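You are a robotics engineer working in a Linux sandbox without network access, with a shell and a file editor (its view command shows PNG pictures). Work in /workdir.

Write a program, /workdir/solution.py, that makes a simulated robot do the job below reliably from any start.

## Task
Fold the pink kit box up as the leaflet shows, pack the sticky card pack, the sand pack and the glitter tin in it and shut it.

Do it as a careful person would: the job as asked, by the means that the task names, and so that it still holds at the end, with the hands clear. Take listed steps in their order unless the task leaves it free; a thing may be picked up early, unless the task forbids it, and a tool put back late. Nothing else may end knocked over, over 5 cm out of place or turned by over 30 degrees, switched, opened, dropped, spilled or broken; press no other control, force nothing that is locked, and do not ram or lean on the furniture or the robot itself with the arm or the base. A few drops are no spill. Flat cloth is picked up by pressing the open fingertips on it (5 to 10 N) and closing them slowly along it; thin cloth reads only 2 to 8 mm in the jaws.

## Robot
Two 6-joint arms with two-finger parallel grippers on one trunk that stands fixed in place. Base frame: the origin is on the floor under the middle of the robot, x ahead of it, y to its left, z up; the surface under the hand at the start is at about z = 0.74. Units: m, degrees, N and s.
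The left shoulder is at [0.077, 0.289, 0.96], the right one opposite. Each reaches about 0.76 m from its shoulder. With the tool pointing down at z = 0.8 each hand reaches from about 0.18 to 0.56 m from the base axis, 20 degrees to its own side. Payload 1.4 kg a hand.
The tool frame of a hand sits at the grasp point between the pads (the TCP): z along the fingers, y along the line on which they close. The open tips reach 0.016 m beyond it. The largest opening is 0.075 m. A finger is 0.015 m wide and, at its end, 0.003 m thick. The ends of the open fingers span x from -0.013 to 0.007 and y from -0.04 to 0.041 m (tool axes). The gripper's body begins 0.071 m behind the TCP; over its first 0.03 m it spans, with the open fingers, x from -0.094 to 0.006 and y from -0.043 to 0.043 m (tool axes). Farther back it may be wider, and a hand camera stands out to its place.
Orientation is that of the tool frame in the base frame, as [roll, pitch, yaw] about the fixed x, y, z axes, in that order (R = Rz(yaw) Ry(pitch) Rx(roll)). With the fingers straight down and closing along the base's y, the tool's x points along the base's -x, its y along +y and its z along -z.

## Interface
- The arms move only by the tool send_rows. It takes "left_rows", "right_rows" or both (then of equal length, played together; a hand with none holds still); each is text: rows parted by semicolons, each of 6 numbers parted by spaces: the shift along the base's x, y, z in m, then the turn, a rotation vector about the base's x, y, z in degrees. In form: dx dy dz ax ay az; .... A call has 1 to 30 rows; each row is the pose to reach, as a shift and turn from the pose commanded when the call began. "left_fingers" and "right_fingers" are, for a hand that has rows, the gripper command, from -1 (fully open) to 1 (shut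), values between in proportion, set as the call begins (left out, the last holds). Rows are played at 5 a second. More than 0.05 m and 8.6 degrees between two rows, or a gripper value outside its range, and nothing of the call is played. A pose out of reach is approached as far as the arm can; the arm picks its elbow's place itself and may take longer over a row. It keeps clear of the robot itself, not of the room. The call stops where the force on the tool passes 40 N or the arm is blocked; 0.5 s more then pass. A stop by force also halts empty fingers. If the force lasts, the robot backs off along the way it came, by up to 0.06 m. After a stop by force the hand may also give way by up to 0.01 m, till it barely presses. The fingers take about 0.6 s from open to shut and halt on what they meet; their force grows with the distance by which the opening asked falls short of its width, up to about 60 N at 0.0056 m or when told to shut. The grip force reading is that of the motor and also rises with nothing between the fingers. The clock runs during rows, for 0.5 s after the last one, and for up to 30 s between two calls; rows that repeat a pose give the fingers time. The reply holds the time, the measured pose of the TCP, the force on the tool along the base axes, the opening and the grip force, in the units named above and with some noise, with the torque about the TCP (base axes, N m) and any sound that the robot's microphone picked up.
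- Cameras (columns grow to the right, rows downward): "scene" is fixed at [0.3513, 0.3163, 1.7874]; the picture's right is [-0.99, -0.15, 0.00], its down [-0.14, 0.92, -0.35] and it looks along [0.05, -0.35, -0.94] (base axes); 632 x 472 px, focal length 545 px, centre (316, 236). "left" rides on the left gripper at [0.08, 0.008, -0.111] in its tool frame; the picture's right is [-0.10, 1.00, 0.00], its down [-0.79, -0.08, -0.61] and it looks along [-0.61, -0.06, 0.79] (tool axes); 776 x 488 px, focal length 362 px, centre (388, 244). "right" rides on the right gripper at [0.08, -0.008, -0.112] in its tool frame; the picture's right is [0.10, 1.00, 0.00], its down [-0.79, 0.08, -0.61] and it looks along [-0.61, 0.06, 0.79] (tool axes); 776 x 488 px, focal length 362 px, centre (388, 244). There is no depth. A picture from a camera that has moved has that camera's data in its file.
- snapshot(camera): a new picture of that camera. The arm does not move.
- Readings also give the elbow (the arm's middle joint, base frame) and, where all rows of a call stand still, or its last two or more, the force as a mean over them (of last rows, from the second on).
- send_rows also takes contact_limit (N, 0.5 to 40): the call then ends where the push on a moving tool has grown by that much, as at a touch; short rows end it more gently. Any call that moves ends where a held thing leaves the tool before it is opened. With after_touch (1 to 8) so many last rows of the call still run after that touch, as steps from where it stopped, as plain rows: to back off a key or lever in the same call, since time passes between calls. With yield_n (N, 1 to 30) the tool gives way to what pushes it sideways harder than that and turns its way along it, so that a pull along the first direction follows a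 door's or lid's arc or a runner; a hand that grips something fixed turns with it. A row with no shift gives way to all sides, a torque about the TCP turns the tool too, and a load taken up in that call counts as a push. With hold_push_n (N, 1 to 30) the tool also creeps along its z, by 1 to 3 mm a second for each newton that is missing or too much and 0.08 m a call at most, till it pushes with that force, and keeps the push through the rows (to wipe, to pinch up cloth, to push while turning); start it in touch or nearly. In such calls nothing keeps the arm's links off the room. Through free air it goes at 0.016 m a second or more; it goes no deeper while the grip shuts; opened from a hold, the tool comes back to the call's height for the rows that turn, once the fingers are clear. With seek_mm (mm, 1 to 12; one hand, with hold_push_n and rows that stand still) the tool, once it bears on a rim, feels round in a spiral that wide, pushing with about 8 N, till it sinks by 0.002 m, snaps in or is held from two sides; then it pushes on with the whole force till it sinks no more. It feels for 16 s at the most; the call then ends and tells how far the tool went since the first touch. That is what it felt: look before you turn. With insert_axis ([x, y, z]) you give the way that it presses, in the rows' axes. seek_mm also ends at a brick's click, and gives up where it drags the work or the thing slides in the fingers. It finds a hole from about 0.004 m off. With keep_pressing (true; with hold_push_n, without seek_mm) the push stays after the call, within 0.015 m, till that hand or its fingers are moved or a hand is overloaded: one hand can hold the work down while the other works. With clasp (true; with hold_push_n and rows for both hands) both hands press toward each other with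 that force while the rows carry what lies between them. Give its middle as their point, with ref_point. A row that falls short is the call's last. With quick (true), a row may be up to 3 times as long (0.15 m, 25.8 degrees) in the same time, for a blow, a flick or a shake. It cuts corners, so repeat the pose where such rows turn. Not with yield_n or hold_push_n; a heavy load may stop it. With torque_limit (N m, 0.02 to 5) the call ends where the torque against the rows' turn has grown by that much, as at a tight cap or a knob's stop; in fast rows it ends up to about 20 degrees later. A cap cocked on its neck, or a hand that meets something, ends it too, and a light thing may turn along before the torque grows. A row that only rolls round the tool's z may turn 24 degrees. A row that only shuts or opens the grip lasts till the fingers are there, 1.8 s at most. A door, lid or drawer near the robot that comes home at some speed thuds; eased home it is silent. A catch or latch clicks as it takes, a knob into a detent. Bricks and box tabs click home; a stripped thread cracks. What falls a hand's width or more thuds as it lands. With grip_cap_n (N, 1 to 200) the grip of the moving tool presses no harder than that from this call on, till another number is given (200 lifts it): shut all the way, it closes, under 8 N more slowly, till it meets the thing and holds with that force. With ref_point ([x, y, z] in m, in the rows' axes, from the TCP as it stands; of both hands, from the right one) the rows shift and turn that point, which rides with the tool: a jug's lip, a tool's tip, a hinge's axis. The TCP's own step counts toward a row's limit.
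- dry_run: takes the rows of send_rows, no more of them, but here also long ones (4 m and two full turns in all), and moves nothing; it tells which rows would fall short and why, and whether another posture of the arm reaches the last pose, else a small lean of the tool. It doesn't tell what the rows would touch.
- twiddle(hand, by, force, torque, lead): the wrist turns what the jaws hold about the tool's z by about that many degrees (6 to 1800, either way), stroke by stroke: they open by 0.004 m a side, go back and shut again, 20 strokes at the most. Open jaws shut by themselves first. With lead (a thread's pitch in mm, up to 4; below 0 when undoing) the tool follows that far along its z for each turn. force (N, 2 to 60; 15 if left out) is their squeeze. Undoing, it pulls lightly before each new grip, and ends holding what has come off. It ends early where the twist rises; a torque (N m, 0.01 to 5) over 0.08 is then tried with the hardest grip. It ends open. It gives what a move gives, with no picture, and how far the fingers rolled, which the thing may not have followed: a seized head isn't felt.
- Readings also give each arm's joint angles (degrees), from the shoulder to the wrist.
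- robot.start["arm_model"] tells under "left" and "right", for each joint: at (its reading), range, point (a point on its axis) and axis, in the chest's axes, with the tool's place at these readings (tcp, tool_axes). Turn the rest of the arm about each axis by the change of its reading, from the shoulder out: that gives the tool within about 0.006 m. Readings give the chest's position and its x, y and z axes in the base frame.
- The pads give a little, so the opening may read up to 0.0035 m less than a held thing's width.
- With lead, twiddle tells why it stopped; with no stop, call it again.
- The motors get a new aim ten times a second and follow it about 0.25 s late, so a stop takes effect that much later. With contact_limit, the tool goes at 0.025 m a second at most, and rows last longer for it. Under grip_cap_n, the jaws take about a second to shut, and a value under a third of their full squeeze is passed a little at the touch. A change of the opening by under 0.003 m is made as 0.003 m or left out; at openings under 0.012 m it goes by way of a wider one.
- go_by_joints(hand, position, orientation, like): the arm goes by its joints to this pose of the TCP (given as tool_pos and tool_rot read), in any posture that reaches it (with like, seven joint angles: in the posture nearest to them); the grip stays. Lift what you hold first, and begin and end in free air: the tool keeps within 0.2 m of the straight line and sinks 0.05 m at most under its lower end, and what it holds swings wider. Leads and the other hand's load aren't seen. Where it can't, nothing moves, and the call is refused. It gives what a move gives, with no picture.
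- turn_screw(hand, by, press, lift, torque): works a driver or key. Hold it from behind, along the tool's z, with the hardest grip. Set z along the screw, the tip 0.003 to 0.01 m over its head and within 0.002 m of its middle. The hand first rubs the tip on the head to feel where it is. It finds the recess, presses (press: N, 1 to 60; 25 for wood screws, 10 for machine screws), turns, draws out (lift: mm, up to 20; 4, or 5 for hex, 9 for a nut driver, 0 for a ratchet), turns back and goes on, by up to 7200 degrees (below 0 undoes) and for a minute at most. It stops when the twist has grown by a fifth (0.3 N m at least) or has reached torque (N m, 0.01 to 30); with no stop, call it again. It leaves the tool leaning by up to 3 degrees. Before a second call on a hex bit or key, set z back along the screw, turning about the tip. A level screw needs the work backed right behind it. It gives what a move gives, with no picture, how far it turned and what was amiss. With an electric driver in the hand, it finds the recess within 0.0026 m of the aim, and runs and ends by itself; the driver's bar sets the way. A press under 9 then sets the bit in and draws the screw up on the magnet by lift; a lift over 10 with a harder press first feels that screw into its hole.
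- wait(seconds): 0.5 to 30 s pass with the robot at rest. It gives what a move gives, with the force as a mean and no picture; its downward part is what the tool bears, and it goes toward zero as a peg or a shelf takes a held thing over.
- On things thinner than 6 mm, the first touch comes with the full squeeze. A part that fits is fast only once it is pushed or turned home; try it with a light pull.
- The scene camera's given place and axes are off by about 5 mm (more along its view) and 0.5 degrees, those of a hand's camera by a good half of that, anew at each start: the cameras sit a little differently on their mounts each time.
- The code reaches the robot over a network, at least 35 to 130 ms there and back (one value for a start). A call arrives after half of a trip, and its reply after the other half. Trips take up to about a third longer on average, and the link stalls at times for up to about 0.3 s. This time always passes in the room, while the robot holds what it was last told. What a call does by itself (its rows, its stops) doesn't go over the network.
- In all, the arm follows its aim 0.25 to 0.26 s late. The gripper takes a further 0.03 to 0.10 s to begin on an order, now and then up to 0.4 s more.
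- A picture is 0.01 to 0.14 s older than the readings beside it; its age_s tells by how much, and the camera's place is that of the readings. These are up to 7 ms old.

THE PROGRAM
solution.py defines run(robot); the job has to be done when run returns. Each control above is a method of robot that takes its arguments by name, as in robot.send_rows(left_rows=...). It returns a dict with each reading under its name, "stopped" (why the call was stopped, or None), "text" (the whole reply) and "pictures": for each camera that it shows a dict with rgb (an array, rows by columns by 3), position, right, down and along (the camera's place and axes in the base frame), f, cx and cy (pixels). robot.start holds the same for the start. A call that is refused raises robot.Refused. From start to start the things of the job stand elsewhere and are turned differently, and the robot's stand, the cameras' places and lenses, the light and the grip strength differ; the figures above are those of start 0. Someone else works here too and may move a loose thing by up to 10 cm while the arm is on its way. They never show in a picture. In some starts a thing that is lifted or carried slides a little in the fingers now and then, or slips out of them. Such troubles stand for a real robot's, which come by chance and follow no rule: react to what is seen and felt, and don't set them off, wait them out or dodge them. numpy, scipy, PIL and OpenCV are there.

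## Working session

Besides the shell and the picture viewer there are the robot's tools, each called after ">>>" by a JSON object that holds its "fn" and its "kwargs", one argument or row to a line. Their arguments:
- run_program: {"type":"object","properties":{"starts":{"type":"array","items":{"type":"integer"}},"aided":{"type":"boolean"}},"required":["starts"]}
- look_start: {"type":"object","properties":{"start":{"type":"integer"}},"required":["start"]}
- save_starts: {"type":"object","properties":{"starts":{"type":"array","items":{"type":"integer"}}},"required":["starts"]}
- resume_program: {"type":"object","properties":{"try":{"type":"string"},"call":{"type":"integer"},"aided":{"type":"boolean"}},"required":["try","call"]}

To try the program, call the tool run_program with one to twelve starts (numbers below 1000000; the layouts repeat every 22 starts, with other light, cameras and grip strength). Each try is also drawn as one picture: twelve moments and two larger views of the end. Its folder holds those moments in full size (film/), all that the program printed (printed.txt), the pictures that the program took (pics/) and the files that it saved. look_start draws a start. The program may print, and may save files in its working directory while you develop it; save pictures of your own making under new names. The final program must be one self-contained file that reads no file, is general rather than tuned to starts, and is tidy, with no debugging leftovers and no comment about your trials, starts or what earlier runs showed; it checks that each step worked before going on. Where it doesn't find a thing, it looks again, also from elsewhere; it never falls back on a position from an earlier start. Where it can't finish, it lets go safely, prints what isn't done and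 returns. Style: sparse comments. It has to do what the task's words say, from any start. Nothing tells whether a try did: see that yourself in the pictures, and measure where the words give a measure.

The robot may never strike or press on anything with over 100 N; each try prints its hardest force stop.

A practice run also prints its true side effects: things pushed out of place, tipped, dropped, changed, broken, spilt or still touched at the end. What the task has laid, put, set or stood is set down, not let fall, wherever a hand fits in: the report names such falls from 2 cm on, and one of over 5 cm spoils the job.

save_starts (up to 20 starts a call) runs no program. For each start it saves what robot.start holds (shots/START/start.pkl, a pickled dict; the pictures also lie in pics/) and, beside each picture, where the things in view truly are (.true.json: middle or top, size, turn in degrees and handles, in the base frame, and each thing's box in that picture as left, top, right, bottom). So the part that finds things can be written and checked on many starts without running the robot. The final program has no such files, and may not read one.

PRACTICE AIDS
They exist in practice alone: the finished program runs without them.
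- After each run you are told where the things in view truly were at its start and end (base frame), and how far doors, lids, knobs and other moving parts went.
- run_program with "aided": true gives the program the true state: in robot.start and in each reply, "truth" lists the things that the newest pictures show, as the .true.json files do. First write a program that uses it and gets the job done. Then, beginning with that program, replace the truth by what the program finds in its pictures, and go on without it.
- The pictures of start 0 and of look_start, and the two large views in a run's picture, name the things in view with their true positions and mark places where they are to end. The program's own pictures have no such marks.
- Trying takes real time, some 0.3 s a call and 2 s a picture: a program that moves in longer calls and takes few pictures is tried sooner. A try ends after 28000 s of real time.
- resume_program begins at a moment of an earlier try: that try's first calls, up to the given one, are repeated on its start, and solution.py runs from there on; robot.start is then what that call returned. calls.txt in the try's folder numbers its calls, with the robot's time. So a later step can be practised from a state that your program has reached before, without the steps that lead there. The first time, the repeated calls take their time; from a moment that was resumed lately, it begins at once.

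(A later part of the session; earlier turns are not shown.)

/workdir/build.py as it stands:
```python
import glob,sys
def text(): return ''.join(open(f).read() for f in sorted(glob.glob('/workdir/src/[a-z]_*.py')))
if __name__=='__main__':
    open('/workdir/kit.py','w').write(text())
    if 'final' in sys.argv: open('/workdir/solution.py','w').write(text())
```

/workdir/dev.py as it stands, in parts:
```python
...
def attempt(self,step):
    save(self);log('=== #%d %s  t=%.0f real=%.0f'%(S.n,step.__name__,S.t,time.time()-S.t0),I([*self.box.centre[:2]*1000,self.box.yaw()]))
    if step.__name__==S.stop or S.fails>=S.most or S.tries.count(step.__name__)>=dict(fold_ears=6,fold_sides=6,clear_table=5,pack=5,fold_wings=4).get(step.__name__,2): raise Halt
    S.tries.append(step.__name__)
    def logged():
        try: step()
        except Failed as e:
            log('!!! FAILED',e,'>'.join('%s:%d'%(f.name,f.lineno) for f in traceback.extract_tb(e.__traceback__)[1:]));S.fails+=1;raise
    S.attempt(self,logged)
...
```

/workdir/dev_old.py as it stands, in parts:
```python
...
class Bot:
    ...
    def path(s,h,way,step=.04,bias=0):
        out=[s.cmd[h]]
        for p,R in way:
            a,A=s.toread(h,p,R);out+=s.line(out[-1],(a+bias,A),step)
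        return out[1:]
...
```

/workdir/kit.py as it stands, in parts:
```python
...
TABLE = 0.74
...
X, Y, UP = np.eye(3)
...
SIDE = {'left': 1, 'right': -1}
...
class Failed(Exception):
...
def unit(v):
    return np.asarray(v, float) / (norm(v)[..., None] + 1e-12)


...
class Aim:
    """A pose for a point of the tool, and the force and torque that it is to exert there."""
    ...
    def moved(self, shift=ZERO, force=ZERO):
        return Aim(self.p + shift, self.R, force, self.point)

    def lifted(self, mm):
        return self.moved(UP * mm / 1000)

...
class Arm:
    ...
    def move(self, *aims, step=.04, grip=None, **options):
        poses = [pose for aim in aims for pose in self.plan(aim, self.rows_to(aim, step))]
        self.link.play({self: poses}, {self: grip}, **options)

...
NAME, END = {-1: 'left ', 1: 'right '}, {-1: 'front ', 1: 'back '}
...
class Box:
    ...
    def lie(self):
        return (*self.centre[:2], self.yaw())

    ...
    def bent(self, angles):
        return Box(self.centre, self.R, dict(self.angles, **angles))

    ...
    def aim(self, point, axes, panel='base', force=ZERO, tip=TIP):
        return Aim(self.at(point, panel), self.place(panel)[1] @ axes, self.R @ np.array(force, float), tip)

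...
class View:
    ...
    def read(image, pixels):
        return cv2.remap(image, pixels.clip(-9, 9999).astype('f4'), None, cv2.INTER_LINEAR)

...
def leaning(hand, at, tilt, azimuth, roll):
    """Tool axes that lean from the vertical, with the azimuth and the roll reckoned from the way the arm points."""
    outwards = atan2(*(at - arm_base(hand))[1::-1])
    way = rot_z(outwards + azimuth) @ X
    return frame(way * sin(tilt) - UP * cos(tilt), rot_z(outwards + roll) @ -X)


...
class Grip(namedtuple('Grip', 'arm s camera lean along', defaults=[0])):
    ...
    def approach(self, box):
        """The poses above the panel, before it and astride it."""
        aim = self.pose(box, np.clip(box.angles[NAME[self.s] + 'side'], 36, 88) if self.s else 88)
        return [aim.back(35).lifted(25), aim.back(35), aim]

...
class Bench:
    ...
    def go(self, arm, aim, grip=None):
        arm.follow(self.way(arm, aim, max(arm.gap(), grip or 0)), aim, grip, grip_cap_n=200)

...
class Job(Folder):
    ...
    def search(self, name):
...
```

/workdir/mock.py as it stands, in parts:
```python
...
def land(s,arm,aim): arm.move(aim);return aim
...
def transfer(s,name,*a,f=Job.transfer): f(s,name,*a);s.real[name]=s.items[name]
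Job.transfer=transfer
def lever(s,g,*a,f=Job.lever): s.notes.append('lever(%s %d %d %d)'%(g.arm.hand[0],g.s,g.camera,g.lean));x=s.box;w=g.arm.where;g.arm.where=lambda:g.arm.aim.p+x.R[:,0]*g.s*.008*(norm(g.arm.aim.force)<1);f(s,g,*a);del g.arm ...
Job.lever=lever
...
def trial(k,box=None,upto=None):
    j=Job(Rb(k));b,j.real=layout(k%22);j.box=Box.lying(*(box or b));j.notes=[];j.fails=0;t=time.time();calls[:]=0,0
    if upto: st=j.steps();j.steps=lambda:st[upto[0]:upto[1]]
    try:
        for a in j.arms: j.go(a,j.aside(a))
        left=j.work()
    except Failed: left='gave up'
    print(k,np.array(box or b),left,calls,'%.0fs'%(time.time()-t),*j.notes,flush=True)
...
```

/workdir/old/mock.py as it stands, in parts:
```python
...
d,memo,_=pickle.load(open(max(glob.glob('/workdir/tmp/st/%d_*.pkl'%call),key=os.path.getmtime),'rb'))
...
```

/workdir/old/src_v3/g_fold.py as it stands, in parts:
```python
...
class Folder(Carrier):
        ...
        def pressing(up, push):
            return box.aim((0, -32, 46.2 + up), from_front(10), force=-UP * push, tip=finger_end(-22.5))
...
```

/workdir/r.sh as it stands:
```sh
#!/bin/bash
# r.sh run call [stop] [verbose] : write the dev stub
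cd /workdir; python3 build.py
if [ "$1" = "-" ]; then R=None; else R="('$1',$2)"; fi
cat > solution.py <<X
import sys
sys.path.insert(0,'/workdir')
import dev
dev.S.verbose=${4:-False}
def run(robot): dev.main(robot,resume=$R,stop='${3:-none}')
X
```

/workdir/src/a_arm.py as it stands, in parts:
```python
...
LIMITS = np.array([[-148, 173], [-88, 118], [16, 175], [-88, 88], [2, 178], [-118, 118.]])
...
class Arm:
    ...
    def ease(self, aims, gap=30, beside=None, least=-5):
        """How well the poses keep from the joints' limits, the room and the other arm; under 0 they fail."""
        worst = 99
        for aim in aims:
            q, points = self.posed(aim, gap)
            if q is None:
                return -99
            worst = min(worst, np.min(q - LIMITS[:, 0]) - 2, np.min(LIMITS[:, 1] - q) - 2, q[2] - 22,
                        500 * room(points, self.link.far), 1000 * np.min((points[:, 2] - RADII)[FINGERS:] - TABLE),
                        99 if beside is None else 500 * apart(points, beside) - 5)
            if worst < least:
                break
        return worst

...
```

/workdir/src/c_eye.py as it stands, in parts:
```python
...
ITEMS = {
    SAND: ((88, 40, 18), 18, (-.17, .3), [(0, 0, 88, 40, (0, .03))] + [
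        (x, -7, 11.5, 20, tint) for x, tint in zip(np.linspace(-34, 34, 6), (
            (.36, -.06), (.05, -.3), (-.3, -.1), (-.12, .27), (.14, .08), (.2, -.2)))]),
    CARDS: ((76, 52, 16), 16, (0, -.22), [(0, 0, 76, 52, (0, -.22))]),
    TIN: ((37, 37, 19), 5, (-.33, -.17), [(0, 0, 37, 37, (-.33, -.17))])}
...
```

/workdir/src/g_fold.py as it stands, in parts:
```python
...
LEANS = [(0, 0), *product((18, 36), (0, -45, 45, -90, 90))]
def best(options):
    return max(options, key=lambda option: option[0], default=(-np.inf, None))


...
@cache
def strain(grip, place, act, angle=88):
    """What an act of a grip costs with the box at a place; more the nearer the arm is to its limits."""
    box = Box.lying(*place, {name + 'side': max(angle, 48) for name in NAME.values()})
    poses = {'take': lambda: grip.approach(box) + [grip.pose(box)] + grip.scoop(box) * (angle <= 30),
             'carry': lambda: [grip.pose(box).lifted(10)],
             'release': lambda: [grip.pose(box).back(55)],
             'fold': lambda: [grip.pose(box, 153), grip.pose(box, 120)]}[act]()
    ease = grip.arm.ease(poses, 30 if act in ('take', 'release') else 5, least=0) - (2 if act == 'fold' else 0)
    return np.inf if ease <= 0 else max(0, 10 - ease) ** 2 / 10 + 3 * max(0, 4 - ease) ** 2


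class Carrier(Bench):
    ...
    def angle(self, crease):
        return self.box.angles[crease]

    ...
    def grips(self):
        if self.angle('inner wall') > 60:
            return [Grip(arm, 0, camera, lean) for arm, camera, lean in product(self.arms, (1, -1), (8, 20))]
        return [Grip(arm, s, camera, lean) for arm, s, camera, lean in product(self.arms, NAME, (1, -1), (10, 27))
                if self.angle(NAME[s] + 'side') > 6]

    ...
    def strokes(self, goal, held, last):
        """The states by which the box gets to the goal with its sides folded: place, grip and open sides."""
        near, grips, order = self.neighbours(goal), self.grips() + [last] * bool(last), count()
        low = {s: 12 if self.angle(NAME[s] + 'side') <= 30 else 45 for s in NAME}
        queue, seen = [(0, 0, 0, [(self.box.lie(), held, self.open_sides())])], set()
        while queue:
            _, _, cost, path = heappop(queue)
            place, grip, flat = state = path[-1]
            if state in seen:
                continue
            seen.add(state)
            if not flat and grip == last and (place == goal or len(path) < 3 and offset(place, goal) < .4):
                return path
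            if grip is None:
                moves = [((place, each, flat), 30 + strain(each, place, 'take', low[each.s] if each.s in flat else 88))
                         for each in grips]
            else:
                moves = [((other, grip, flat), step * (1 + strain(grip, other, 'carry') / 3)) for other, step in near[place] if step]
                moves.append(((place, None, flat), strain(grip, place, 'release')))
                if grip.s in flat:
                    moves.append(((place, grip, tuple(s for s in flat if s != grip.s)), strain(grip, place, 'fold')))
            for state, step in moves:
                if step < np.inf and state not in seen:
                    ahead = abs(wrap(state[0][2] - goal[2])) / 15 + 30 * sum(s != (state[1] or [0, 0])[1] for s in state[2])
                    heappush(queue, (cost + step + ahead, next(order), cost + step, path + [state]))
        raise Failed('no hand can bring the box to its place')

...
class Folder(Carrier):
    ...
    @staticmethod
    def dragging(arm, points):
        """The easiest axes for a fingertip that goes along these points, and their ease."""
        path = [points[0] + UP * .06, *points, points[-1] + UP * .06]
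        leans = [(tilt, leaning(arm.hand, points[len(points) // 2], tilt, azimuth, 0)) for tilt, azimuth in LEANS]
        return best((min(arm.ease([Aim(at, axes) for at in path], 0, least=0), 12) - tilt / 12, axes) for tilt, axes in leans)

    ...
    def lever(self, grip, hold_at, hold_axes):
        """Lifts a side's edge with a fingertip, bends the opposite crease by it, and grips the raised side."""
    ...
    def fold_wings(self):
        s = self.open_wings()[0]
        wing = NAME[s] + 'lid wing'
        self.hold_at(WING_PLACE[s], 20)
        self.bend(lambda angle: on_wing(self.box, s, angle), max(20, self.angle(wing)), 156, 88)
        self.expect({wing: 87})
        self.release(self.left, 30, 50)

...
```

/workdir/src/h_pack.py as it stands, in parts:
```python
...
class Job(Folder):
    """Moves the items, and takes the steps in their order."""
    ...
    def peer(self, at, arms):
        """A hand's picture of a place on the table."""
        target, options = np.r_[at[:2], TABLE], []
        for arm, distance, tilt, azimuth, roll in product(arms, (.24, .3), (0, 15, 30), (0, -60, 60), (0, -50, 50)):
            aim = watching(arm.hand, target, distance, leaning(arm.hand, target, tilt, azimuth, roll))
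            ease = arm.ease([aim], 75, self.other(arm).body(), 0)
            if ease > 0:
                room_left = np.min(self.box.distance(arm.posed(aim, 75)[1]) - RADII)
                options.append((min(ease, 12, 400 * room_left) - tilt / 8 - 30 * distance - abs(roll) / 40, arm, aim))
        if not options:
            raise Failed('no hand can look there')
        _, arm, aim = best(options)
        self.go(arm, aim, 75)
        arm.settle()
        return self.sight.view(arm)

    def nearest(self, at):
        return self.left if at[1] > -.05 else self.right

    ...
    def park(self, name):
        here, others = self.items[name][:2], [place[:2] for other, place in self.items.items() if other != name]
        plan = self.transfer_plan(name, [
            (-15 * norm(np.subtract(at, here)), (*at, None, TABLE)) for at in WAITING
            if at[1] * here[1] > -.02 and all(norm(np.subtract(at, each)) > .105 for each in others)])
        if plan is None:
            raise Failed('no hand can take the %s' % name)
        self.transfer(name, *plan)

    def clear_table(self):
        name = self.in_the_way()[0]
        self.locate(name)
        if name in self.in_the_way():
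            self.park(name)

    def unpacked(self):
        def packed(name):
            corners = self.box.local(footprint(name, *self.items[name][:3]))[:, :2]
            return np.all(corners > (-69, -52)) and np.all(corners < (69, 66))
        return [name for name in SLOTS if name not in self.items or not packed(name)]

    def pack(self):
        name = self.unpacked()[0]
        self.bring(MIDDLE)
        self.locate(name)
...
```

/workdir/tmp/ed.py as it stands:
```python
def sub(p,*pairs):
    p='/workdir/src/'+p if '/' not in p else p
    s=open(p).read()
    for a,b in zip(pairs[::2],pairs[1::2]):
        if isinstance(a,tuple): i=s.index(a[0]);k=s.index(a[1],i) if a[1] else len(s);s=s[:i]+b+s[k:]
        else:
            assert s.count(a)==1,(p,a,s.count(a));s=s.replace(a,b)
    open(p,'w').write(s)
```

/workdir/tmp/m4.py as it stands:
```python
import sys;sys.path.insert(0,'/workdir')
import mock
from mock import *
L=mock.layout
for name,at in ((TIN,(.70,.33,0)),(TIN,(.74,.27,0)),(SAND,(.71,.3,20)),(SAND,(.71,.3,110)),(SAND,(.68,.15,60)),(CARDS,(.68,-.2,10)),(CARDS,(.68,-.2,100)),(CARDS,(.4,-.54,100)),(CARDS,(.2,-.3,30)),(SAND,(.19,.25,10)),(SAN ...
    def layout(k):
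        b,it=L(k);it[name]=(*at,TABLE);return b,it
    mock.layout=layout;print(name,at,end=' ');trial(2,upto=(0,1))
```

```bash
cd /workdir && grep -n "^ITEMS" -A4 src/c_eye.py; python3 - <<'E'
import sys;sys.path.insert(0,'tmp')
from ed import sub
sub('g_fold.py',"for tilt, azimuth in LEANS]\n        return best(","\n                 for tilt, azimuth in [*LEANS, (50, 0), (18, 180)]]\n        return best(",
"tilt, azimuth, 0)) \n","tilt, azimuth, 0))\n",
"""        leans = [(tilt, leaning(arm.hand, points[len(points) // 2], tilt, azimuth, 0))
                 for tilt, azimuth in [*LEANS, (50, 0), (18, 180)]]""","""        leans = [(tilt + abs(roll) / 9, leaning(arm.hand, points[len(points) // 2], tilt, azimuth, roll))
                 for (tilt, azimuth), roll in product([*LEANS, (50, 0), (18, 180), (36, 180)], rolls)]""",
"def dragging(arm, points):","def dragging(arm, points, rolls=(0,)):")
sub('h_pack.py',"product(arms, (.24, .3), (0, 15, 30), (0, -60, 60), (0, -50, 50))","product(arms, (.24, .3), (0, 15, 30), (0, -60, 60, 180), (0, -50, 50, -100, 100))",
"""        if plan is None:
            raise Failed('no hand can take the %s' % name)
        self.transfer(name, *plan)

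""","""        if plan is None:
            return self.draw(name)
        self.transfer(name, *plan)

    def draw(self, name):
        \"\"\"Slides an item that no hand can grip towards the middle of a hand's reach, under a fingertip.\"\"\"
        x, y, yaw, floor = self.items[name]
        arm, top = self.nearest((x, y)), np.array([x, y, floor + ITEMS[name][0][2] / 1000])
        way = unit([.42 - x, .36 * SIDE[arm.hand] - y, 0])
        ease, axes = self.dragging(arm, [top, top + way * .09], (0, -50, 50, -100, 100))
        if ease < -4 or floor > TABLE:
            raise Failed('no hand can take the %s' % name)
        self.go(arm, Aim(top, axes).lifted(50), 0)
        start = self.land(arm, Aim(top, axes))
        arm.move(start.pressing(6), start.moved(way * .09, 3 * way - 6 * UP), start.moved(way * .09), step=.012)
        arm.move(arm.aim.lifted(50))
        self.items[name] = (*(top + way * .07)[:2], yaw, floor)

""")
sub('/workdir/mock.py',"def lever(s,g","def draw(s,name,f=Job.draw): f(s,name);s.real[name]=s.items[name];s.notes.append('draw')\nJob.draw=draw\ndef lever(s,g")
E
python3 build.py; python3 tmp/m4.py | cut -c1-170 | uniq; cat > tmp/m5.py <<'E'
import sys;sys.path.insert(0,'/workdir')
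from mock import *
def take(s,g,*a,f=Job.take):
    print(g.arm.hand,g[1:],s.box.lie(),[s.angle(n+'side') for n in NAME.values()],strain(g,s.box.lie(),'take',12),[g.arm.ease([p]) for p in g.approach(s.box.bent({NAME[g.s]+'side':48}))]);f(s,g,*a)
Job.take=take
trial(13,upto=(1,2))
E
python3 tmp/m5.py
```

```text
6:ITEMS = {
7-    SAND: ((88, 40, 18), 18, (-.17, .3), [(0, 0, 88, 40, (0, .03))] + [
8-        (x, -7, 11.5, 20, tint) for x, tint in zip(np.linspace(-34, 34, 6), (
9-            (.36, -.06), (.05, -.3), (-.3, -.1), (-.12, .27), (.14, .08), (.2, -.2)))]),
10-    CARDS: ((76, 52, 16), 16, (0, -.22), [(0, 0, 76, 52, (0, -.22))]),
glitter tin (0.7, 0.33, 0) 2 [  0.46   0.06 -57.  ] [] [50, 281] 5s draw
glitter tin (0.74, 0.27, 0) 2 [  0.46   0.06 -57.  ] [] [44, 240] 3s
sand pack (0.71, 0.3, 20) 2 [  0.46   0.06 -57.  ] [] [44, 250] 9s
sand pack (0.71, 0.3, 110) 2 [  0.46   0.06 -57.  ] [] [56, 368] 11s draw draw
sand pack (0.68, 0.15, 60) 2 [  0.46   0.06 -57.  ] [] [56, 375] 12s draw draw
sticky card pack (0.68, -0.2, 10) 2 [  0.46   0.06 -57.  ] [] [44, 238] 10s
sticky card pack (0.68, -0.2, 100) 2 [  0.46   0.06 -57.  ] [] [56, 356] 12s draw draw clear_table 8s
sticky card pack (0.4, -0.54, 100) 2 [  0.46   0.06 -57.  ] [] [35, 196] 9s
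sticky card pack (0.2, -0.3, 30) 2 [  0.46   0.06 -57.  ] [] [50, 268] 10s draw
sand pack (0.19, 0.25, 10) 2 [  0.46   0.06 -57.  ] [] [50, 271] 10s draw clear_table 8s
sand pack (0.19, 0.25, 100) 2 [  0.46   0.06 -57.  ] [] [50, 273] 12s draw clear_table 8s
glitter tin (0.2, 0.03, 0) 2 [  0.46   0.06 -57.  ] [] [50, 331] 5s draw
glitter tin (0.6, 0.47, 0) 2 [  0.46   0.06 -57.  ] [] [35, 191] 2s
left (1, 1, 10, 0) (np.float64(0.4), np.float64(-0.01), np.float64(14.999999999999998)) [14, 84] inf [-99, -99, -99]
left (1, 1, 10, 0) (np.float64(0.4), np.float64(-0.01), np.float64(14.999999999999998)) [14, 84] inf [-99, -99, -99]
left (1, 1, 10, 0) (np.float64(0.4), np.float64(-0.01), np.float64(14.999999999999998)) [14, 84] inf [-99, -99, -99]
13 [ 0.4  -0.12 29.  ] gave up [44, 371] 12s DRAG(41 -9 -2) DRAG(37 -7 -48) lever(r 1 -1 25) r1(40 -1 15)4 r1(40 -1 15)0 
  FAIL a pose is out of the left hand's reach fold_sides:1623>stroke:1498>take:1480>reach:1263>go:1230>way:1197>solve:316 
  FAIL a pose is out of the left hand's reach fold_sides:1623>stroke:1498>take:1480>reach:1263>go:1230>way:1197>solve:316 
  FAIL a pose is out of the left hand's reach fold_sides:1623>stroke:1498>take:1480>reach:1263>go:1230>way:1197>solve:316
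```

```bash
cd /workdir && python3 - <<'E'
import sys;sys.path.insert(0,'tmp')
from ed import sub
sub('a_arm.py',"np.min(LIMITS[:, 1] - q) - 2, q[2] - 22,","np.min(LIMITS[:, 1] - q) - 2, (q[2] - 14) ** 2 / 70 - 3,")
sub('g_fold.py',"act, angle=88):","act, angle=84):","each.s in flat else 88)","each.s in flat else 84)")
E
python3 build.py; (python3 mock.py 'range(0,22,2)' > tmp/o1.txt 2>&1 &  python3 mock.py 'range(1,22,2)' > tmp/o2.txt 2>&1; wait); cat tmp/o1.txt tmp/o2.txt | sed 's/ l0(42 -2 180)0 l0(48 -1 148)3 l0(49 6 172)3 l0(42 -2 180)3//;s/fold_sides [0-9]*s//' | cut -c1-220
```

```text
0 [  0.51  -0.08 -17.  ] [] [329, 2054] 30s DRAG(37 -7 -49) lever(r 1 -1 12) r1(40 -9 -30)2 r1(37 -12 -135)7 l-1(42 -2 180)3 l-1(42 -2 180)0 l0(42 -2 180)0 l0(46 -1 165)2 l0(48 -1 148)1 l0(49 6 172)3 l0(42 -2 180)3
2 [  0.46   0.06 -57.  ] [] [329, 2001] 36s clear_table 8s lever(l -1 -1 0) l-1(38 6 -57)2  r1(34 -1 -60)3 r1(37 -12 -135)5 l-1(42 -2 180)3 l-1(42 -2 180)0 l0(42 -2 180)0 l0(46 -1 165)2 l0(48 -1 148)1 l0(49 6 172)3 l0(42
4 [  0.51  -0.07 -25.  ] [] [329, 2023] 28s DRAG(35 -7 -57) lever(r 1 -1 12) r1(33 -13 -90)2 r1(37 -12 -135)3 l-1(42 -2 180)3 l-1(42 -2 180)0 l0(42 -2 180)0 l0(46 -1 165)2 l0(48 -1 148)1 l0(49 6 172)3 l0(42 -2 180)3
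6 [  0.47  -0.12 -41.  ] [] [329, 2026] 27s clear_table 8s DRAG(33 -8 -72) lever(r 1 -1 0) r1(34 -9 -60)1 r1(37 -5 -135)5 l-1(42 -2 180)3 l-1(42 -2 180)0 l0(42 -2 180)0 l0(46 -1 165)2 l0(48 -1 148)1 l0(49 6 172)3 l0(42 -
8 [  0.43   0.01 -87.  ] [] [329, 2030] 36s lever(l -1 -1 0) l-1(33 -9 -90)5  r1(33 -9 -75)1 r1(37 -12 -135)4 l-1(42 -2 180)3 l-1(42 -2 180)0 l0(42 -2 180)0 l0(46 -1 165)2 l0(48 -1 148)1 l0(49 6 172)3 l0(42 -2 180)3
10 [ 0.4  -0.05 69.  ] [] [329, 2018] 32s lever(r -1 1 0) r-1(43 -5 69)1  l1(43 3 75)2 l1(44 3 90)1 r-1(42 -2 180)6 r-1(42 -2 180)0 l0(42 -2 180)0 l0(46 -1 165)2 l0(48 -1 148)1 l0(49 6 172)3 l0(42 -2 180)3
12 [   0.45   -0.12 -113.  ] [] [319, 2017] 25s lever(r 1 -1 0) r1(34 -13 -60)7 r1(37 -12 -135)5 l-1(42 -2 180)3 l-1(42 -2 180)0 l0(42 -2 180)0 l0(46 -1 165)2 l0(48 -1 148)1 l0(49 6 172)3 l0(42 -2 180)3
14 [   0.48    0.01 -132.  ] [] [320, 1991] 34s lever(r 1 -1 0) r1(40 1 -132)2  r1(43 -9 150)7 r1(37 -5 -135)5 l-1(42 -2 180)3 l-1(42 -2 180)0 l0(42 -2 180)0 l0(46 -1 165)2 l0(48 -1 148)1 l0(49 6 172)3 l0(42 -2 180)3
16 [  0.35   0.   -87.  ] [] [319, 1947] 27s clear_table 8s lever(r 1 -1 -12) r1(34 -13 -60)4 r1(37 -12 -135)5 l-1(42 -2 180)3 l-1(42 -2 180)0 l0(42 -2 180)0 l0(46 -1 165)2 l0(48 -1 148)1 l0(49 6 172)3 l0(42 -2 180)3
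18 [  0.36  -0.02 -93.  ] [] [329, 2033] 35s lever(l -1 -1 0) l-1(33 -9 -90)3  r1(33 -9 -75)1 r1(37 -12 -135)4 l-1(42 -2 180)3 l-1(42 -2 180)0 l0(42 -2 180)0 l0(46 -1 165)2 l0(48 -1 148)1 l0(49 6 172)3 l0(42 -2 180)3
20 [  0.42  -0.01 107.  ] [] [319, 2010] 33s clear_table 8s lever(l 1 1 0) l1(42 9 60)5 l1(43 7 120)4 r-1(42 -2 180)4 r-1(42 -2 180)0 l0(42 -2 180)0 l0(46 -1 165)2 l0(48 -1 148)1 l0(49 6 172)3 l0(42 -2 180)3
1 [  0.42  -0.04 -92.  ] [] [319, 1941] 25s clear_table 8s lever(r 1 -1 0) r1(34 -9 -60)4 r1(37 -5 -135)5 l-1(42 -2 180)3 l-1(42 -2 180)0 l0(42 -2 180)0 l0(46 -1 165)2 l0(48 -1 148)1 l0(49 6 172)3 l0(42 -2 180)3
3 [   0.34   -0.06 -117.  ] [] [320, 1957] 30s lever(l -1 -1 0) l-1(33 -9 -90)2  r1(33 -9 -75)1 r1(37 -12 -135)4 l-1(42 -2 180)3 l-1(42 -2 180)0 l0(42 -2 180)0 l0(46 -1 165)2 l0(48 -1 148)1 l0(49 6 172)3 l0(42 -2 180)3
5 [  0.47   0.08 131.  ] [] [319, 1994] 24s lever(l 1 1 0) l1(42 9 60)6 l1(43 7 120)4 r-1(42 -2 180)4 r-1(42 -2 180)0 l0(42 -2 180)0 l0(46 -1 165)2 l0(48 -1 148)1 l0(49 6 172)3 l0(42 -2 180)3
7 [  0.51  -0.12 -10.  ] [] [339, 2094] 29s DRAG(38 -8 -42) lever(r 1 -1 25) r1(40 -1 15)4 r1(37 -1 30)1 l1(43 -1 105)5 r-1(42 -2 180)5 r-1(42 -2 180)0 l0(42 -2 180)0 l0(46 -1 165)2 l0(48 -1 148)1 l0(49 6 172)3 l0(42 -2 
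9 [  0.41   0.01 -61.  ] [] [329, 2049] 36s clear_table 8s lever(l -1 -1 -12) l-1(38 1 -61)1 r1(34 -1 -60)2 r1(37 -12 -135)5 l-1(42 -2 180)3 l-1(42 -2 180)0 l0(42 -2 180)0 l0(46 -1 165)2 l0(48 -1 148)1 l0(49 6 172)3 l0(4
11 [ 0.4  -0.17 69.  ] [] [327, 2045] 39s clear_table 8s lever(r -1 1 0) r-1(40 -16 69)0  l1(43 -5 60)4 l1(44 3 90)2 r-1(42 -2 180)6 r-1(42 -2 180)0 l0(42 -2 180)0 l0(46 -1 165)2 l0(48 -1 148)1 l0(49 6 172)3 l0(42 -2 180
13 [ 0.4  -0.12 29.  ] [] [337, 2082] 41s clear_table 9s DRAG(42 1 60) lever(r -1 1 0) r-1(42 1 60)0  l1(43 3 75)1 l1(44 3 90)1 r-1(42 -2 180)6 r-1(42 -2 180)0 l0(42 -2 180)0 l0(46 -1 165)2 l0(48 -1 148)1 l0(49 6 172)3 l
15 [ 0.5   0.07 99.  ] [] [310, 1911] 28s clear_table 9s lever(l 1 1 0) l1(42 9 60)5 l1(43 7 120)4 r-1(42 -2 180)4 r-1(42 -2 180)0 l0(42 -2 180)0 l0(46 -1 165)2 l0(48 -1 148)1 l0(49 6 172)3 l0(42 -2 180)3
17 [  0.48  -0.17 -11.  ] [] [330, 2085] 36s DRAG(38 -10 -42) lever(r 1 -1 25) r1(40 -1 15)4 r1(37 -1 30)1  l1(43 -1 105)5 r-1(42 -2 180)5 r-1(42 -2 180)0 l0(42 -2 180)0 l0(46 -1 165)2 l0(48 -1 148)1 l0(49 6 172)3 l0(42 
19 [  0.38  -0.   -74.  ] [] [319, 1996] 27s lever(r 1 -1 0) r1(34 -9 -60)4 r1(37 -5 -135)5 l-1(42 -2 180)3 l-1(42 -2 180)0 l0(42 -2 180)0 l0(46 -1 165)2 l0(48 -1 148)1 l0(49 6 172)3 l0(42 -2 180)3
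21 [  0.31  -0.12 -78.  ] [] [319, 1969] 23s lever(r 1 -1 0) r1(34 -13 -60)2 r1(37 -12 -135)5 l-1(42 -2 180)3 l-1(42 -2 180)0 l0(42 -2 180)0 l0(46 -1 165)2 l0(48 -1 148)1 l0(49 6 172)3 l0(42 -2 180)3
```

```bash
cd /workdir && sed -i 's/self.hold_at(WING_PLACE\[s\], 20)/self.hold_at(WING_PLACE[s], 16)/; s/(1, -1), (8, 20))\]/(1, -1), (8, 24))]/' src/g_fold.py && sed -i 's/most=2/most=4/; s/clear_table=5,pack=5/clear_table=6,pack=6/' dev.py && python3 build.py && python3 mock.py '[21]' | cut -c100-260; cat > sm.py <<'E'
import sys,glob,re
for R in sorted(sum((glob.glob('/workdir/runs/%s*'%p) for p in sys.argv[1:]),[])):
    try: lines=open(R+'/out.txt').read().split('\n')
    except OSError: continue
    print('##',R.split('/')[-1]);cur=None;out=[]
    def flush():
        if cur: out.append('%s %s%s'%(cur['h'],' '.join('%s=%s'%(k,v[-1] if max(v)-v[-1]<12 else '%d>%d'%(max(v),v[-1])) for k,v in cur['a'].items() if max(map(abs,v))>12),''.join(cur['x'])))
    for l in lines:
        if m:=re.match(r'=== #(\d+) (\w+)',l): flush();cur=dict(h='#%s %s'%(m[1],m[2].replace('fold_','').replace('clear_table','clr')),a={},x=[]);continue
        if cur is None: cur=dict(h='',a={},x=[])
        n=l.split(' ')[0]
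        for k,v in re.findall(r' ([a-z]+)=(-?\d+)\b',l):
            if n[:1]=='#' and k not in('t','real','calls'): cur['a'].setdefault(k,[]).append(int(v))
        if 'HEARD' in l: cur['x'].append(' ('+re.sub(r"[^a-z ]",'',l.split('HEARD')[1])[:28].strip()+')')
        if 'STOP' in l: cur['x'].append('\n    %s %s STOP%s'%(n,l.split(' ')[1],l.split('STOP')[1][:70]))
        if 'SHORT' in l: cur['x'].append('\n    %s SHORT %s'%(n,l.split('(row')[-1][:90]))
        if 'APART' in l and int(re.search(r'APART (-?\d+)',l)[1])<-3: cur['x'].append(' %s APART%s'%(n,re.search(r'APART (-?\d+)',l)[1]))
        if l.startswith('!!!'): cur['x'].append('\n    '+re.sub(r'stopped in row.*measured one','stop',l)[:150]+'\n   ')
        if 'LOOK FAILED' in l or 'NONE' in l or ' learn ' in l and 'False' in l: cur['x'].append(' [%s]'%' '.join(l.split(' ')[:5])[:32])
        if m:=re.search(r'look (\w+) ([\d.]+) .*err\[(-?\d+) (-?\d+)\] (-?\d+)((?: [a-z]+[+-]\d+)*)',l):
            big=[w for w in m[6].split() if abs(int(re.search(r'[+-]\d+',w)[0]))>9]
            if max(abs(int(m[3])),abs(int(m[4])))>6 or abs(int(m[5]))>3 or big: cur['x'].append(' [%s %s err %s %s %s %s]'%(n,m[1],m[3],m[4],m[5],' '.join(big)))
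        if l.startswith(('LEFT','END','halted','Trace')) or 'Error' in l: flush();cur=None;out.append(l[:170])
    flush();print(' | '.join(o for o in out if o.strip()))
E
./r.sh - 0
```

```text
2 -2 180)3 l-1(42 -2 180)0 l0(42 -2 180)0 l0(48 -1 148)3 l0(49 6 172)3 l0(42 -2 180)3
```

>>> {"fn": "run_program", "kwargs": {
  "starts": [0,17,5,10],
  "aided": true
}}

```text
start 0: the program ran to its end; ended at 618 s after 428 calls; force stops 0; side effects: none; picture: runs/075_start0/film.png
truly, at the start (base frame, m): pink kit box middle [0.51, -0.084, 0.741], turned -17.0 degrees; sticky card pack middle [0.283, -0.243, 0.748], turned 75.0 degrees; pink kit box inside top [0.51, -0.083, 0.743], turned -17.0 degrees; sand pack middle [0.356, 0.245, 0.749], turned -153.0 degrees; glitter tin middle [0.323, 0.147, 0.749], turned -90.0 degrees; pink kit box left front ear middle [0.387, -0.145, 0.741], turned to -0.0 degrees (shut 90.0, open 0.0); pink kit box left side middle [0.415, -0.055, 0.741], turned to -0.0 degrees (shut 90.0, open 0.0); pink kit box left back ear middle [0.443, 0.032, 0.741], turned to 0.0 degrees (shut 90.0, open 0.0); pink kit box left lid wing middle [0.479, 0.115, 0.741], turned to 0.0 degrees (shut 90.0, open 0.0); pink kit box front wall middle [0.482, -0.172, 0.741], turned to -0.0 degrees (shut 90.0, open 0.0); pink kit box wall top middle [0.475, -0.197, 0.741], turned to -0.0 degrees (shut 90.0, open 0.0); pink kit box inner wall middle [0.467, -0.221, 0.741], turned to 0.0 degrees (shut 90.0, open 0.0); pink kit box back wall middle [0.537, 0.003, 0.741], turned to -0.0 degrees (shut 90.0, open 0.0); pink kit box lid middle [0.563, 0.086, 0.741], turned to 0.0 degrees (shut 90.0, open 0.0); pink kit box right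 front ear middle [0.576, -0.204, 0.741], turned to -0.0 degrees (shut 90.0, open 0.0); pink kit box lid flap middle [0.587, 0.164, 0.741], turned to 0.0 degrees (shut 90.0, open 0.0)
truly, at the end (base frame, m): pink kit box middle [0.435, -0.018, 0.742], turned -179.0 degrees; sticky card pack middle [0.35, -0.445, 0.748], turned 75.0 degrees; pink kit box inside top [0.435, -0.02, 0.743], turned -179.0 degrees; sand pack middle [0.414, 0.388, 0.749], turned -153.0 degrees; pink kit box right lid wing middle [0.348, -0.201, 0.742], turned to 0.7 degrees (shut 90.0, open 0.0); pink kit box lid flap middle [0.438, -0.279, 0.742], turned to 0.2 degrees (shut 90.0, open 0.0); pink kit box lid middle [0.437, -0.197, 0.742], turned to 0.0 degrees (shut 90.0, open 0.0); pink kit box right back ear middle [0.383, -0.084, 0.766], turned to 91.3 degrees (shut 90.0, open 0.0); pink kit box back wall middle [0.436, -0.11, 0.742], turned to -0.0 degrees (shut 90.0, open 0.0); pink kit box left lid wing middle [0.526, -0.198, 0.742], turned to 1.3 degrees (shut 90.0, open 0.0); pink kit box wall top middle [0.433, 0.078, 0.78], turned to 49.6 degrees (shut 90.0, open 0.0); pink kit box inner wall middle [0.433, 0.057, 0.791], turned to 58.4 degrees (shut 90.0, open 0.0); pink kit box right front ear middle [0.384, 0.05, 0.766], turned to 83.6 degrees (shut 90.0, open 0.0); pink kit box left back ear middle [0.488, -0.083, 0.766], turned to 91.2 degrees (shut 90.0, open 0.0); pink kit box front wall middle [0.433, 0.065, 0.759], turned to 51.3 degrees (shut 90.0, open 0.0); pink kit box right side middle [0.356, -0.02, 0.764], turned to 85.5 degrees (shut 90.0, open 0.0)
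truly, parts that move: pink kit box left front ear turns from 90 (shut) to 0 (open) degrees: -0 at the start, -34.9 to 148.5 on the way, 84.1 at the end; pink kit box left side turns from 90 (shut) to 0 (open) degrees: -0 at the start, -0 to 150.4 on the way, 86.1 at the end; pink kit box left back ear turns from 90 (shut) to 0 (open) degrees: 0 at the start, -35.5 to 162.2 on the way, 91.2 at the end; pink kit box left lid wing turns from 90 (shut) to 0 (open) degrees: 0 at the start, 0 to 10.5 on the way, 1.3 at the end; pink kit box front wall turns from 90 (shut) to 0 (open) degrees: -0 at the start, -0 to 90.9 on the way, 51.3 at the end; pink kit box wall top turns from 90 (shut) to 0 (open) degrees: -0 at the start, -0 to 90.9 on the way, 49.6 at the end; pink kit box inner wall turns from 90 (shut) to 0 (open) degrees: 0 at the start, 0 to 111 on the way, 58.4 at the end; pink kit box back wall turns from 90 (shut) to 0 (open) degrees: -0 at the start, -0.5 to 1.3 on the way, -0 at the end

start 17: the program ran to its end; ended at 705 s after 469 calls; force stops 0; side effects: none; picture: runs/075_start17/film.png
truly, at the start (base frame, m): pink kit box middle [0.483, -0.165, 0.741], turned -11.0 degrees; sticky card pack middle [0.376, -0.447, 0.748], turned -148.0 degrees; pink kit box inside top [0.483, -0.163, 0.743], turned -11.0 degrees; sand pack middle [0.451, 0.235, 0.749], turned -87.0 degrees; glitter tin middle [0.524, 0.25, 0.749], turned -32.0 degrees; pink kit box left front ear middle [0.367, -0.238, 0.741], turned to -0.0 degrees (shut 90.0, open 0.0); pink kit box left side middle [0.386, -0.145, 0.741], turned to -0.0 degrees (shut 90.0, open 0.0); pink kit box front wall middle [0.465, -0.255, 0.741], turned to -0.0 degrees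 (shut 90.0, open 0.0); pink kit box wall top middle [0.46, -0.28, 0.741], turned to -0.0 degrees (shut 90.0, open 0.0); pink kit box inner wall middle [0.455, -0.305, 0.741], turned to 0.0 degrees (shut 90.0, open 0.0); pink kit box left back ear middle [0.404, -0.056, 0.741], turned to 0.0 degrees (shut 90.0, open 0.0); pink kit box left lid wing middle [0.432, 0.03, 0.741], turned to 0.0 degrees (shut 90.0, open 0.0); pink kit box back wall middle [0.501, -0.075, 0.741], turned to -0.0 degrees (shut 90.0, open 0.0); pink kit box right front ear middle [0.562, -0.277, 0.741], turned to -0.0 degrees (shut 90.0, open 0.0); pink kit box right side middle [0.58, -0.184, 0.741], turned to -0.0 degrees (shut 90.0, open 0.0); pink kit box lid middle [0.518, 0.01, 0.741], turned to 0.0 degrees (shut 90.0, open 0.0)
truly, at the end (base frame, m): pink kit box middle [0.416, -0.029, 0.742], turned 180.0 degrees; sticky card pack middle [0.376, -0.447, 0.748], turned -148.0 degrees; pink kit box inside top [0.416, -0.03, 0.743], turned 180.0 degrees; sand pack middle [0.414, 0.383, 0.749], turned -87.0 degrees; glitter tin middle [0.442, 0.492, 0.749], turned -31.0 degrees; pink kit box lid flap middle [0.415, -0.289, 0.742], turned to 0.0 degrees (shut 90.0, open 0.0); pink kit box right lid wing middle [0.326, -0.209, 0.742], turned to 0.8 degrees (shut 90.0, open 0.0); pink kit box lid middle [0.415, -0.207, 0.741], turned to 0.0 degrees (shut 90.0, open 0.0); pink kit box right back ear middle [0.363, -0.094, 0.766], turned to 90.0 degrees (shut 90.0, open 0.0); pink kit box left lid wing middle [0.504, -0.21, 0.742], turned to 1.3 degrees (shut 90.0, open 0.0); pink kit box back wall middle [0.416, -0.12, 0.742], turned to -0.0 degrees (shut 90.0, open 0.0); pink kit box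 inner wall middle [0.417, 0.059, 0.805], turned to 1.5 degrees (shut 90.0, open 0.0); pink kit box wall top middle [0.417, 0.067, 0.781], turned to 54.1 degrees (shut 90.0, open 0.0); pink kit box left back ear middle [0.469, -0.095, 0.766], turned to 89.2 degrees (shut 90.0, open 0.0); pink kit box right front ear middle [0.367, 0.039, 0.766], turned to 86.2 degrees (shut 90.0, open 0.0); pink kit box front wall middle [0.417, 0.054, 0.76], turned to 52.6 degrees (shut 90.0, open 0.0)
truly, parts that move: pink kit box left front ear turns from 90 (shut) to 0 (open) degrees: -0 at the start, -33.9 to 144.4 on the way, 84.2 at the end; pink kit box left side turns from 90 (shut) to 0 (open) degrees: -0 at the start, -0 to 150.1 on the way, 85.8 at the end; pink kit box front wall turns from 90 (shut) to 0 (open) degrees: -0 at the start, -0 to 92.6 on the way, 52.6 at the end; pink kit box wall top turns from 90 (shut) to 0 (open) degrees: -0 at the start, -0 to 94.5 on the way, 54.1 at the end; pink kit box inner wall turns from 90 (shut) to 0 (open) degrees: 0 at the start, 0 to 12.8 on the way, 1.5 at the end; pink kit box left back ear turns from 90 (shut) to 0 (open) degrees: 0 at the start, -34.4 to 158.6 on the way, 89.2 at the end; pink kit box left lid wing turns from 90 (shut) to 0 (open) degrees: 0 at the start, 0 to 3.8 on the way, 1.3 at the end; pink kit box back wall turns from 90 (shut) to 0 (open) degrees: -0 at the start, -0.5 to 8.9 on the way, -0 at the end

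start 5: the program ran to its end; ended at 860 s after 584 calls; force stops 0; side effects: none; picture: runs/075_start5/film.png
truly, at the start (base frame, m): pink kit box middle [0.474, 0.082, 0.741], turned 131.0 degrees; sticky card pack middle [0.524, -0.185, 0.748], turned 169.0 degrees; pink kit box inside top [0.472, 0.081, 0.743], turned 131.0 degrees; sand pack middle [0.502, 0.346, 0.749], turned 119.0 degrees; glitter tin middle [0.271, 0.233, 0.749], turned 71.0 degrees; pink kit box right side middle [0.408, 0.157, 0.741], turned to -0.0 degrees (shut 90.0, open 0.0); pink kit box right back ear middle [0.34, 0.097, 0.741], turned to 0.0 degrees (shut 90.0, open 0.0); pink kit box right lid wing middle [0.279, 0.03, 0.741], turned to 0.0 degrees (shut 90.0, open 0.0); pink kit box lid flap middle [0.278, -0.089, 0.741], turned to 0.0 degrees (shut 90.0, open 0.0); pink kit box right front ear middle [0.48, 0.219, 0.741], turned to -0.0 degrees (shut 90.0, open 0.0); pink kit box lid middle [0.339, -0.035, 0.741], turned to 0.0 degrees (shut 90.0, open 0.0); pink kit box back wall middle [0.405, 0.022, 0.741], turned to -0.0 degrees (shut 90.0, open 0.0); pink kit box left lid wing middle [0.396, -0.104, 0.741], turned to 0.0 degrees (shut 90.0, open 0.0); pink kit box front wall middle [0.543, 0.142, 0.741], turned to -0.0 degrees (shut 90.0, open 0.0); pink kit box wall top middle [0.562, 0.159, 0.741], turned to -0.0 degrees (shut 90.0, open 0.0); pink kit box left back ear middle [0.47, -0.052, 0.741], turned to 0.0 degrees (shut 90.0, open 0.0)
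truly, at the end (base frame, m): pink kit box middle [0.503, 0.076, 0.741], turned 168.0 degrees; sticky card pack middle [0.454, -0.461, 0.748], turned 169.0 degrees; pink kit box inside top [0.503, 0.074, 0.743], turned 168.0 degrees; sand pack middle [0.42, 0.382, 0.749], turned 119.0 degrees; glitter tin middle [0.31, 0.391, 0.749], turned 71.0 degrees; pink kit box lid flap middle [0.451, -0.176, 0.774], turned to -1.3 degrees (shut 90.0, open 0.0); pink kit box right lid wing middle [0.396, -0.083, 0.776], turned to 86.6 degrees (shut 90.0, open 0.0); pink kit box wall top middle [0.516, 0.14, 0.787], turned to 81.5 degrees (shut 90.0, open 0.0); pink kit box right side middle [0.427, 0.091, 0.764], turned to 88.9 degrees (shut 90.0, open 0.0); pink kit box front wall middle [0.517, 0.144, 0.764], turned to 89.4 degrees (shut 90.0, open 0.0); pink kit box inner wall middle [0.515, 0.137, 0.765], turned to 97.4 degrees (shut 90.0, open 0.0); pink kit box lid middle [0.467, -0.098, 0.759], turned to 3.8 degrees (shut 90.0, open 0.0); pink kit box left lid wing middle [0.539, -0.112, 0.776], turned to 87.8 degrees (shut 90.0, open 0.0); pink kit box right back ear middle [0.439, 0.022, 0.764], turned to 90.3 degrees (shut 90.0, open 0.0); pink kit box back wall middle [0.484, -0.014, 0.744], turned to 6.9 degrees (shut 90.0, open 0.0); pink kit box left side middle [0.578, 0.06, 0.764], turned to 88.9 degrees (shut 90.0, open 0.0)
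truly, parts that move: pink kit box right side turns from 90 (shut) to 0 (open) degrees: -0 at the start, -0 to 148.7 on the way, 88.9 at the end; pink kit box right back ear turns from 90 (shut) to 0 (open) degrees: 0 at the start, -28.8 to 160.9 on the way, 90.3 at the end; pink kit box right lid wing turns from 90 (shut) to 0 (open) degrees: 0 at the start, 0 to 153.3 on the way, 86.6 at the end; pink kit box lid flap turns from 90 (shut) to 0 (open) degrees: 0 at the start, -12.3 to 1.5 on the way, -1.3 at the end; pink kit box right front ear turns from 90 (shut) to 0 (open) degrees: -0 at the start, -28.2 to 150 on the way, 89.6 at the end; pink kit box lid turns from 90 (shut) to 0 (open) degrees: 0 at the start, -0.1 to 17.4 on the way, 3.8 at the end; pink kit box back wall turns from 90 (shut) to 0 (open) degrees: -0 at the start, -1 to 34.2 on the way, 6.9 at the end; pink kit box left lid wing turns from 90 (shut) to 0 (open) degrees: 0 at the start, 0 to 154.4 on the way, 87.8 at the end

start 10: the program ran to its end; ended at 440 s after 278 calls; force stops 0; side effects: none; picture: runs/075_start10/film.png
truly, at the start (base frame, m): pink kit box middle [0.395, -0.048, 0.741], turned 69.0 degrees; sticky card pack middle [0.284, -0.226, 0.748], turned 124.0 degrees; pink kit box inside top [0.393, -0.048, 0.743], turned 69.0 degrees; sand pack middle [0.308, 0.267, 0.749], turned -37.0 degrees; glitter tin middle [0.645, 0.271, 0.749], turned -159.0 degrees; pink kit box left back ear middle [0.274, -0.107, 0.741], turned to 0.0 degrees (shut 90.0, open 0.0); pink kit box left side middle [0.359, -0.141, 0.741], turned to -0.0 degrees (shut 90.0, open 0.0); pink kit box right back ear middle [0.346, 0.077, 0.741], turned to 0.0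 degrees (shut 90.0, open 0.0); pink kit box right lid wing middle [0.259, 0.1, 0.741], turned to 0.0 degrees (shut 90.0, open 0.0); pink kit box back wall middle [0.31, -0.015, 0.741], turned to -0.0 degrees (shut 90.0, open 0.0); pink kit box left lid wing middle [0.194, -0.065, 0.741], turned to 0.0 degrees (shut 90.0, open 0.0); pink kit box lid middle [0.229, 0.017, 0.741], turned to -0.0 degrees (shut 90.0, open 0.0); pink kit box right side middle [0.431, 0.044, 0.741], turned to -0.0 degrees (shut 90.0, open 0.0); pink kit box left front ear middle [0.447, -0.175, 0.741], turned to -0.0 degrees (shut 90.0, open 0.0); pink kit box front wall middle [0.481, -0.082, 0.741], turned to -0.0 degrees (shut 90.0, open 0.0); pink kit box wall top middle [0.505, -0.091, 0.741], turned to -0.0 degrees (shut 90.0, open 0.0)
truly, at the end (base frame, m): pink kit box middle [0.394, -0.042, 0.742], turned 71.0 degrees; sticky card pack middle [0.338, -0.454, 0.748], turned 124.0 degrees; pink kit box inside top [0.392, -0.041, 0.743], turned 71.0 degrees; sand pack middle [0.299, 0.388, 0.749], turned -36.0 degrees; glitter tin middle [0.406, 0.378, 0.749], turned -160.0 degrees; pink kit box left side middle [0.361, -0.135, 0.746], turned to 11.1 degrees (shut 90.0, open 0.0); pink kit box left front ear middle [0.45, -0.166, 0.746], turned to -0.0 degrees (shut 90.0, open 0.0); pink kit box left back ear middle [0.275, -0.104, 0.746], turned to -0.1 degrees (shut 90.0, open 0.0); pink kit box right lid wing middle [0.252, 0.102, 0.742], turned to 0.4 degrees (shut 90.0, open 0.0); pink kit box right back ear middle [0.34, 0.082, 0.742], turned to 0.2 degrees (shut 90.0, open 0.0); pink kit box right side middle [0.427, 0.052, 0.742], turned to 0.7 degrees (shut 90.0, open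 0.0); pink kit box left lid wing middle [0.193, -0.066, 0.742], turned to -0.5 degrees (shut 90.0, open 0.0); pink kit box front wall middle [0.48, -0.072, 0.742], turned to 0.2 degrees (shut 90.0, open 0.0); pink kit box wall top middle [0.505, -0.081, 0.742], turned to -0.1 degrees (shut 90.0, open 0.0); pink kit box back wall middle [0.307, -0.011, 0.742], turned to 0.0 degrees (shut 90.0, open 0.0); pink kit box inner wall middle [0.529, -0.089, 0.742], turned to -0.0 degrees (shut 90.0, open 0.0)
truly, parts that move: pink kit box left back ear turns from 90 (shut) to 0 (open) degrees: 0 at the start, -0.1 to 0 on the way, -0.1 at the end; pink kit box left side turns from 90 (shut) to 0 (open) degrees: -0 at the start, -0.2 to 11.1 on the way, 11.1 at the end; pink kit box right back ear turns from 90 (shut) to 0 (open) degrees: 0 at the start, 0 to 0.2 on the way, 0.2 at the end; pink kit box right lid wing turns from 90 (shut) to 0 (open) degrees: 0 at the start, 0 to 1.1 on the way, 0.4 at the end; pink kit box back wall turns from 90 (shut) to 0 (open) degrees: -0 at the start, -0 to 0.3 on the way, 0 at the end; pink kit box left lid wing turns from 90 (shut) to 0 (open) degrees: 0 at the start, -1.2 to 0 on the way, -0.5 at the end; pink kit box lid turns from 90 (shut) to 0 (open) degrees: -0 at the start, -0 to 0.5 on the way, -0 at the end; pink kit box right side turns from 90 (shut) to 0 (open) degrees: -0 at the start, -0 to 0.7 on the way, 0.7 at the end
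```

```bash
cd /workdir; python3 sm.py 075
```

```text
## 075_start0
#65 clr  | #97 clr  | #129 clr  | #161 sides  | #183 sides 
    !!! FAILED the fingertip slid off the blank's edge fold_sides:1627>lever:1608
    | #213 sides ls=25>11 rs=151>87 rfe=-15 rbe=-15 | #253 sides ls=150>86 lfe=-15 lbe=-15 | #288 ears ls=87 lbe=162>91 | #310 ears rbe=162>91 | #332 ears lfe=148>84 | #354 ears rfe=139>78 | #376 front 
    !!! FAILED no hand can bring the box to its place fold_front:1680>bring:1511>stroke:1497>strokes:1450
    | #380 front rs=86 fw=91>52 wt=91>50 iw=111>58 lfe=97>84 ls=86 rfe=97>84
    #412 roll_in:1692>fold_front STOP row 3 (left hand): the held thing left the tool | #428 front  | halted | END t=618 real=807 calls=428 lfe=84 ls=86 fw=51 wt=50 iw=58 lbe=91 bw=-0 rfe=84 llw=1 rs=86 l=0 rbe=91 rlw=1 lf=0
## 075_start10
#63 clr  | #95 clr  | #126 clr  | #158 sides 
    !!! FAILED the fingertip slid off the blank's edge fold_sides:1627>lever:1608
    | #188 sides 
    !!! FAILED the fingertip slid off the blank's edge fold_sides:1627>lever:1608
    | #218 sides 
    !!! FAILED the fingertip slid off the blank's edge fold_sides:1627>lever:1608
    | #248 sides 
    !!! FAILED the fingertip slid off the blank's edge fold_sides:1627>lever:1608
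    | #278 sides  | halted | END t=440 real=475 calls=278 lbe=-0 ls=11 bw=0 llw=-0 l=-0 lfe=-0 fw=0 rbe=0 rs=1 wt=-0 rlw=0 rfe=0 iw=-0 lf=-0
## 075_start17
#62 clr  [#65 spot sp None NONE] [#70 spot sp left NONE] [#75 spot sp left NONE] [#80 spot sp right NONE] [#85 spot sp left NONE] [#90 spot sp right NONE] | #124 clr  | #137 clr  [#140 spot gt None NONE] | #174 sides  | #195 sides ls=32>15 rs=150>88 rfe=-15 rbe=-15 | #239 sides rs=87 | #259 sides ls=150>86 rs=85 lfe=-14 lbe=-15 | #294 ears lbe=159>89 | #316 ears rs=87 rbe=160>90 | #337 ears ls=88 lfe=144>82 | #359 ears ls=86 rfe=149>84 | #381 front rs=88 fw=92>53 wt=89>51 iw=3 lfe=110>84 ls=88 rfe=149>86 [#427 slr err -6 2 -0 iw+11 wt-10] | #428 front ls=86 fw=83>53 wt=94>54 lfe=104>85 rfe=113>86 rs=88 [#430 r err -1 1 -0 iw+11] [#438 l err 3 1 -1 iw+11] [#441 lr err 0 1 -0 iw+13 wt-12] [#468 slr err -6 2 -1 iw+13 wt-11] | #469 front  | halted | END t=705 real=930 calls=469 lfe=84 ls=86 fw=53 wt=54 iw=2 lbe=89 bw=-0 rfe=86 rs=86 llw=1 l=0 lf=0 rlw=1 rbe=90
## 075_start5
  [#56 learn right False 0.91] | #71 clr  | #103 clr  | #133 clr  | #165 sides rs=149>85 ls=32>15 rbe=-12 rfe=-12 | #209 sides ls=150>85 lbe=-13 lfe=-13 | #244 ears ls=86 lbe=159>91 | #266 ears rs=87 rbe=161>91 | #288 ears rs=85 ls=86 lfe=148>84 | #310 ears rs=87 rfe=150>85 | #332 front rs=85 fw=91>52 wt=96>53 iw=80>44 rfe=106>86 lfe=100>84 ls=86 [#378 slr err -7 3 -0 iw+53 rfe-85] | #379 front rs=87 rfe=91 fw=88 lfe=89 wt=76 iw=103 ls=88 [#381 r err 1 1 -0 rfe-85 iw+52] [#387 l err 1 0 1 iw+52 rfe-85]
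    #394 roll_in:1692>fold_front STOP row 3 (left hand): the held thing left the tool [#409 slr err -6 3 1 wt-16] | #410 press_tabs wt=81 iw=98 [#412 l err 0 -2 -0 wt-16] (click click) | #422 raise_back fw=90 bw=34 | #454 wings llw=154>89 bw=32 | #489 wings rlw=152>89 bw=25 [#504 r err 0 9 -2 ] [#523 slr err -4 0 0 rlw-10] | #524 wings rlw=102>86 l=16>3 bw=15 [#526 l err 2 -1 -1 rlw-10] [#535 r err 3 2 1 rlw-10]
    !!! FAILED the right hand missed its grip fold_wings:1751>bend:1738>pinch:1284
    | #552 wings rlw=100>88 l=16>4
    !!! FAILED the right hand missed its grip fold_wings:1751>bend:1738>pinch:1284
    | #584 wings  | halted | END t=860 real=1186 calls=584 rlw=87 lf=-1 l=4 rbe=90 bw=7 llw=88 lbe=90 rs=89 ls=89 rfe=90 fw=89 wt=82 iw=97 lfe=90
```

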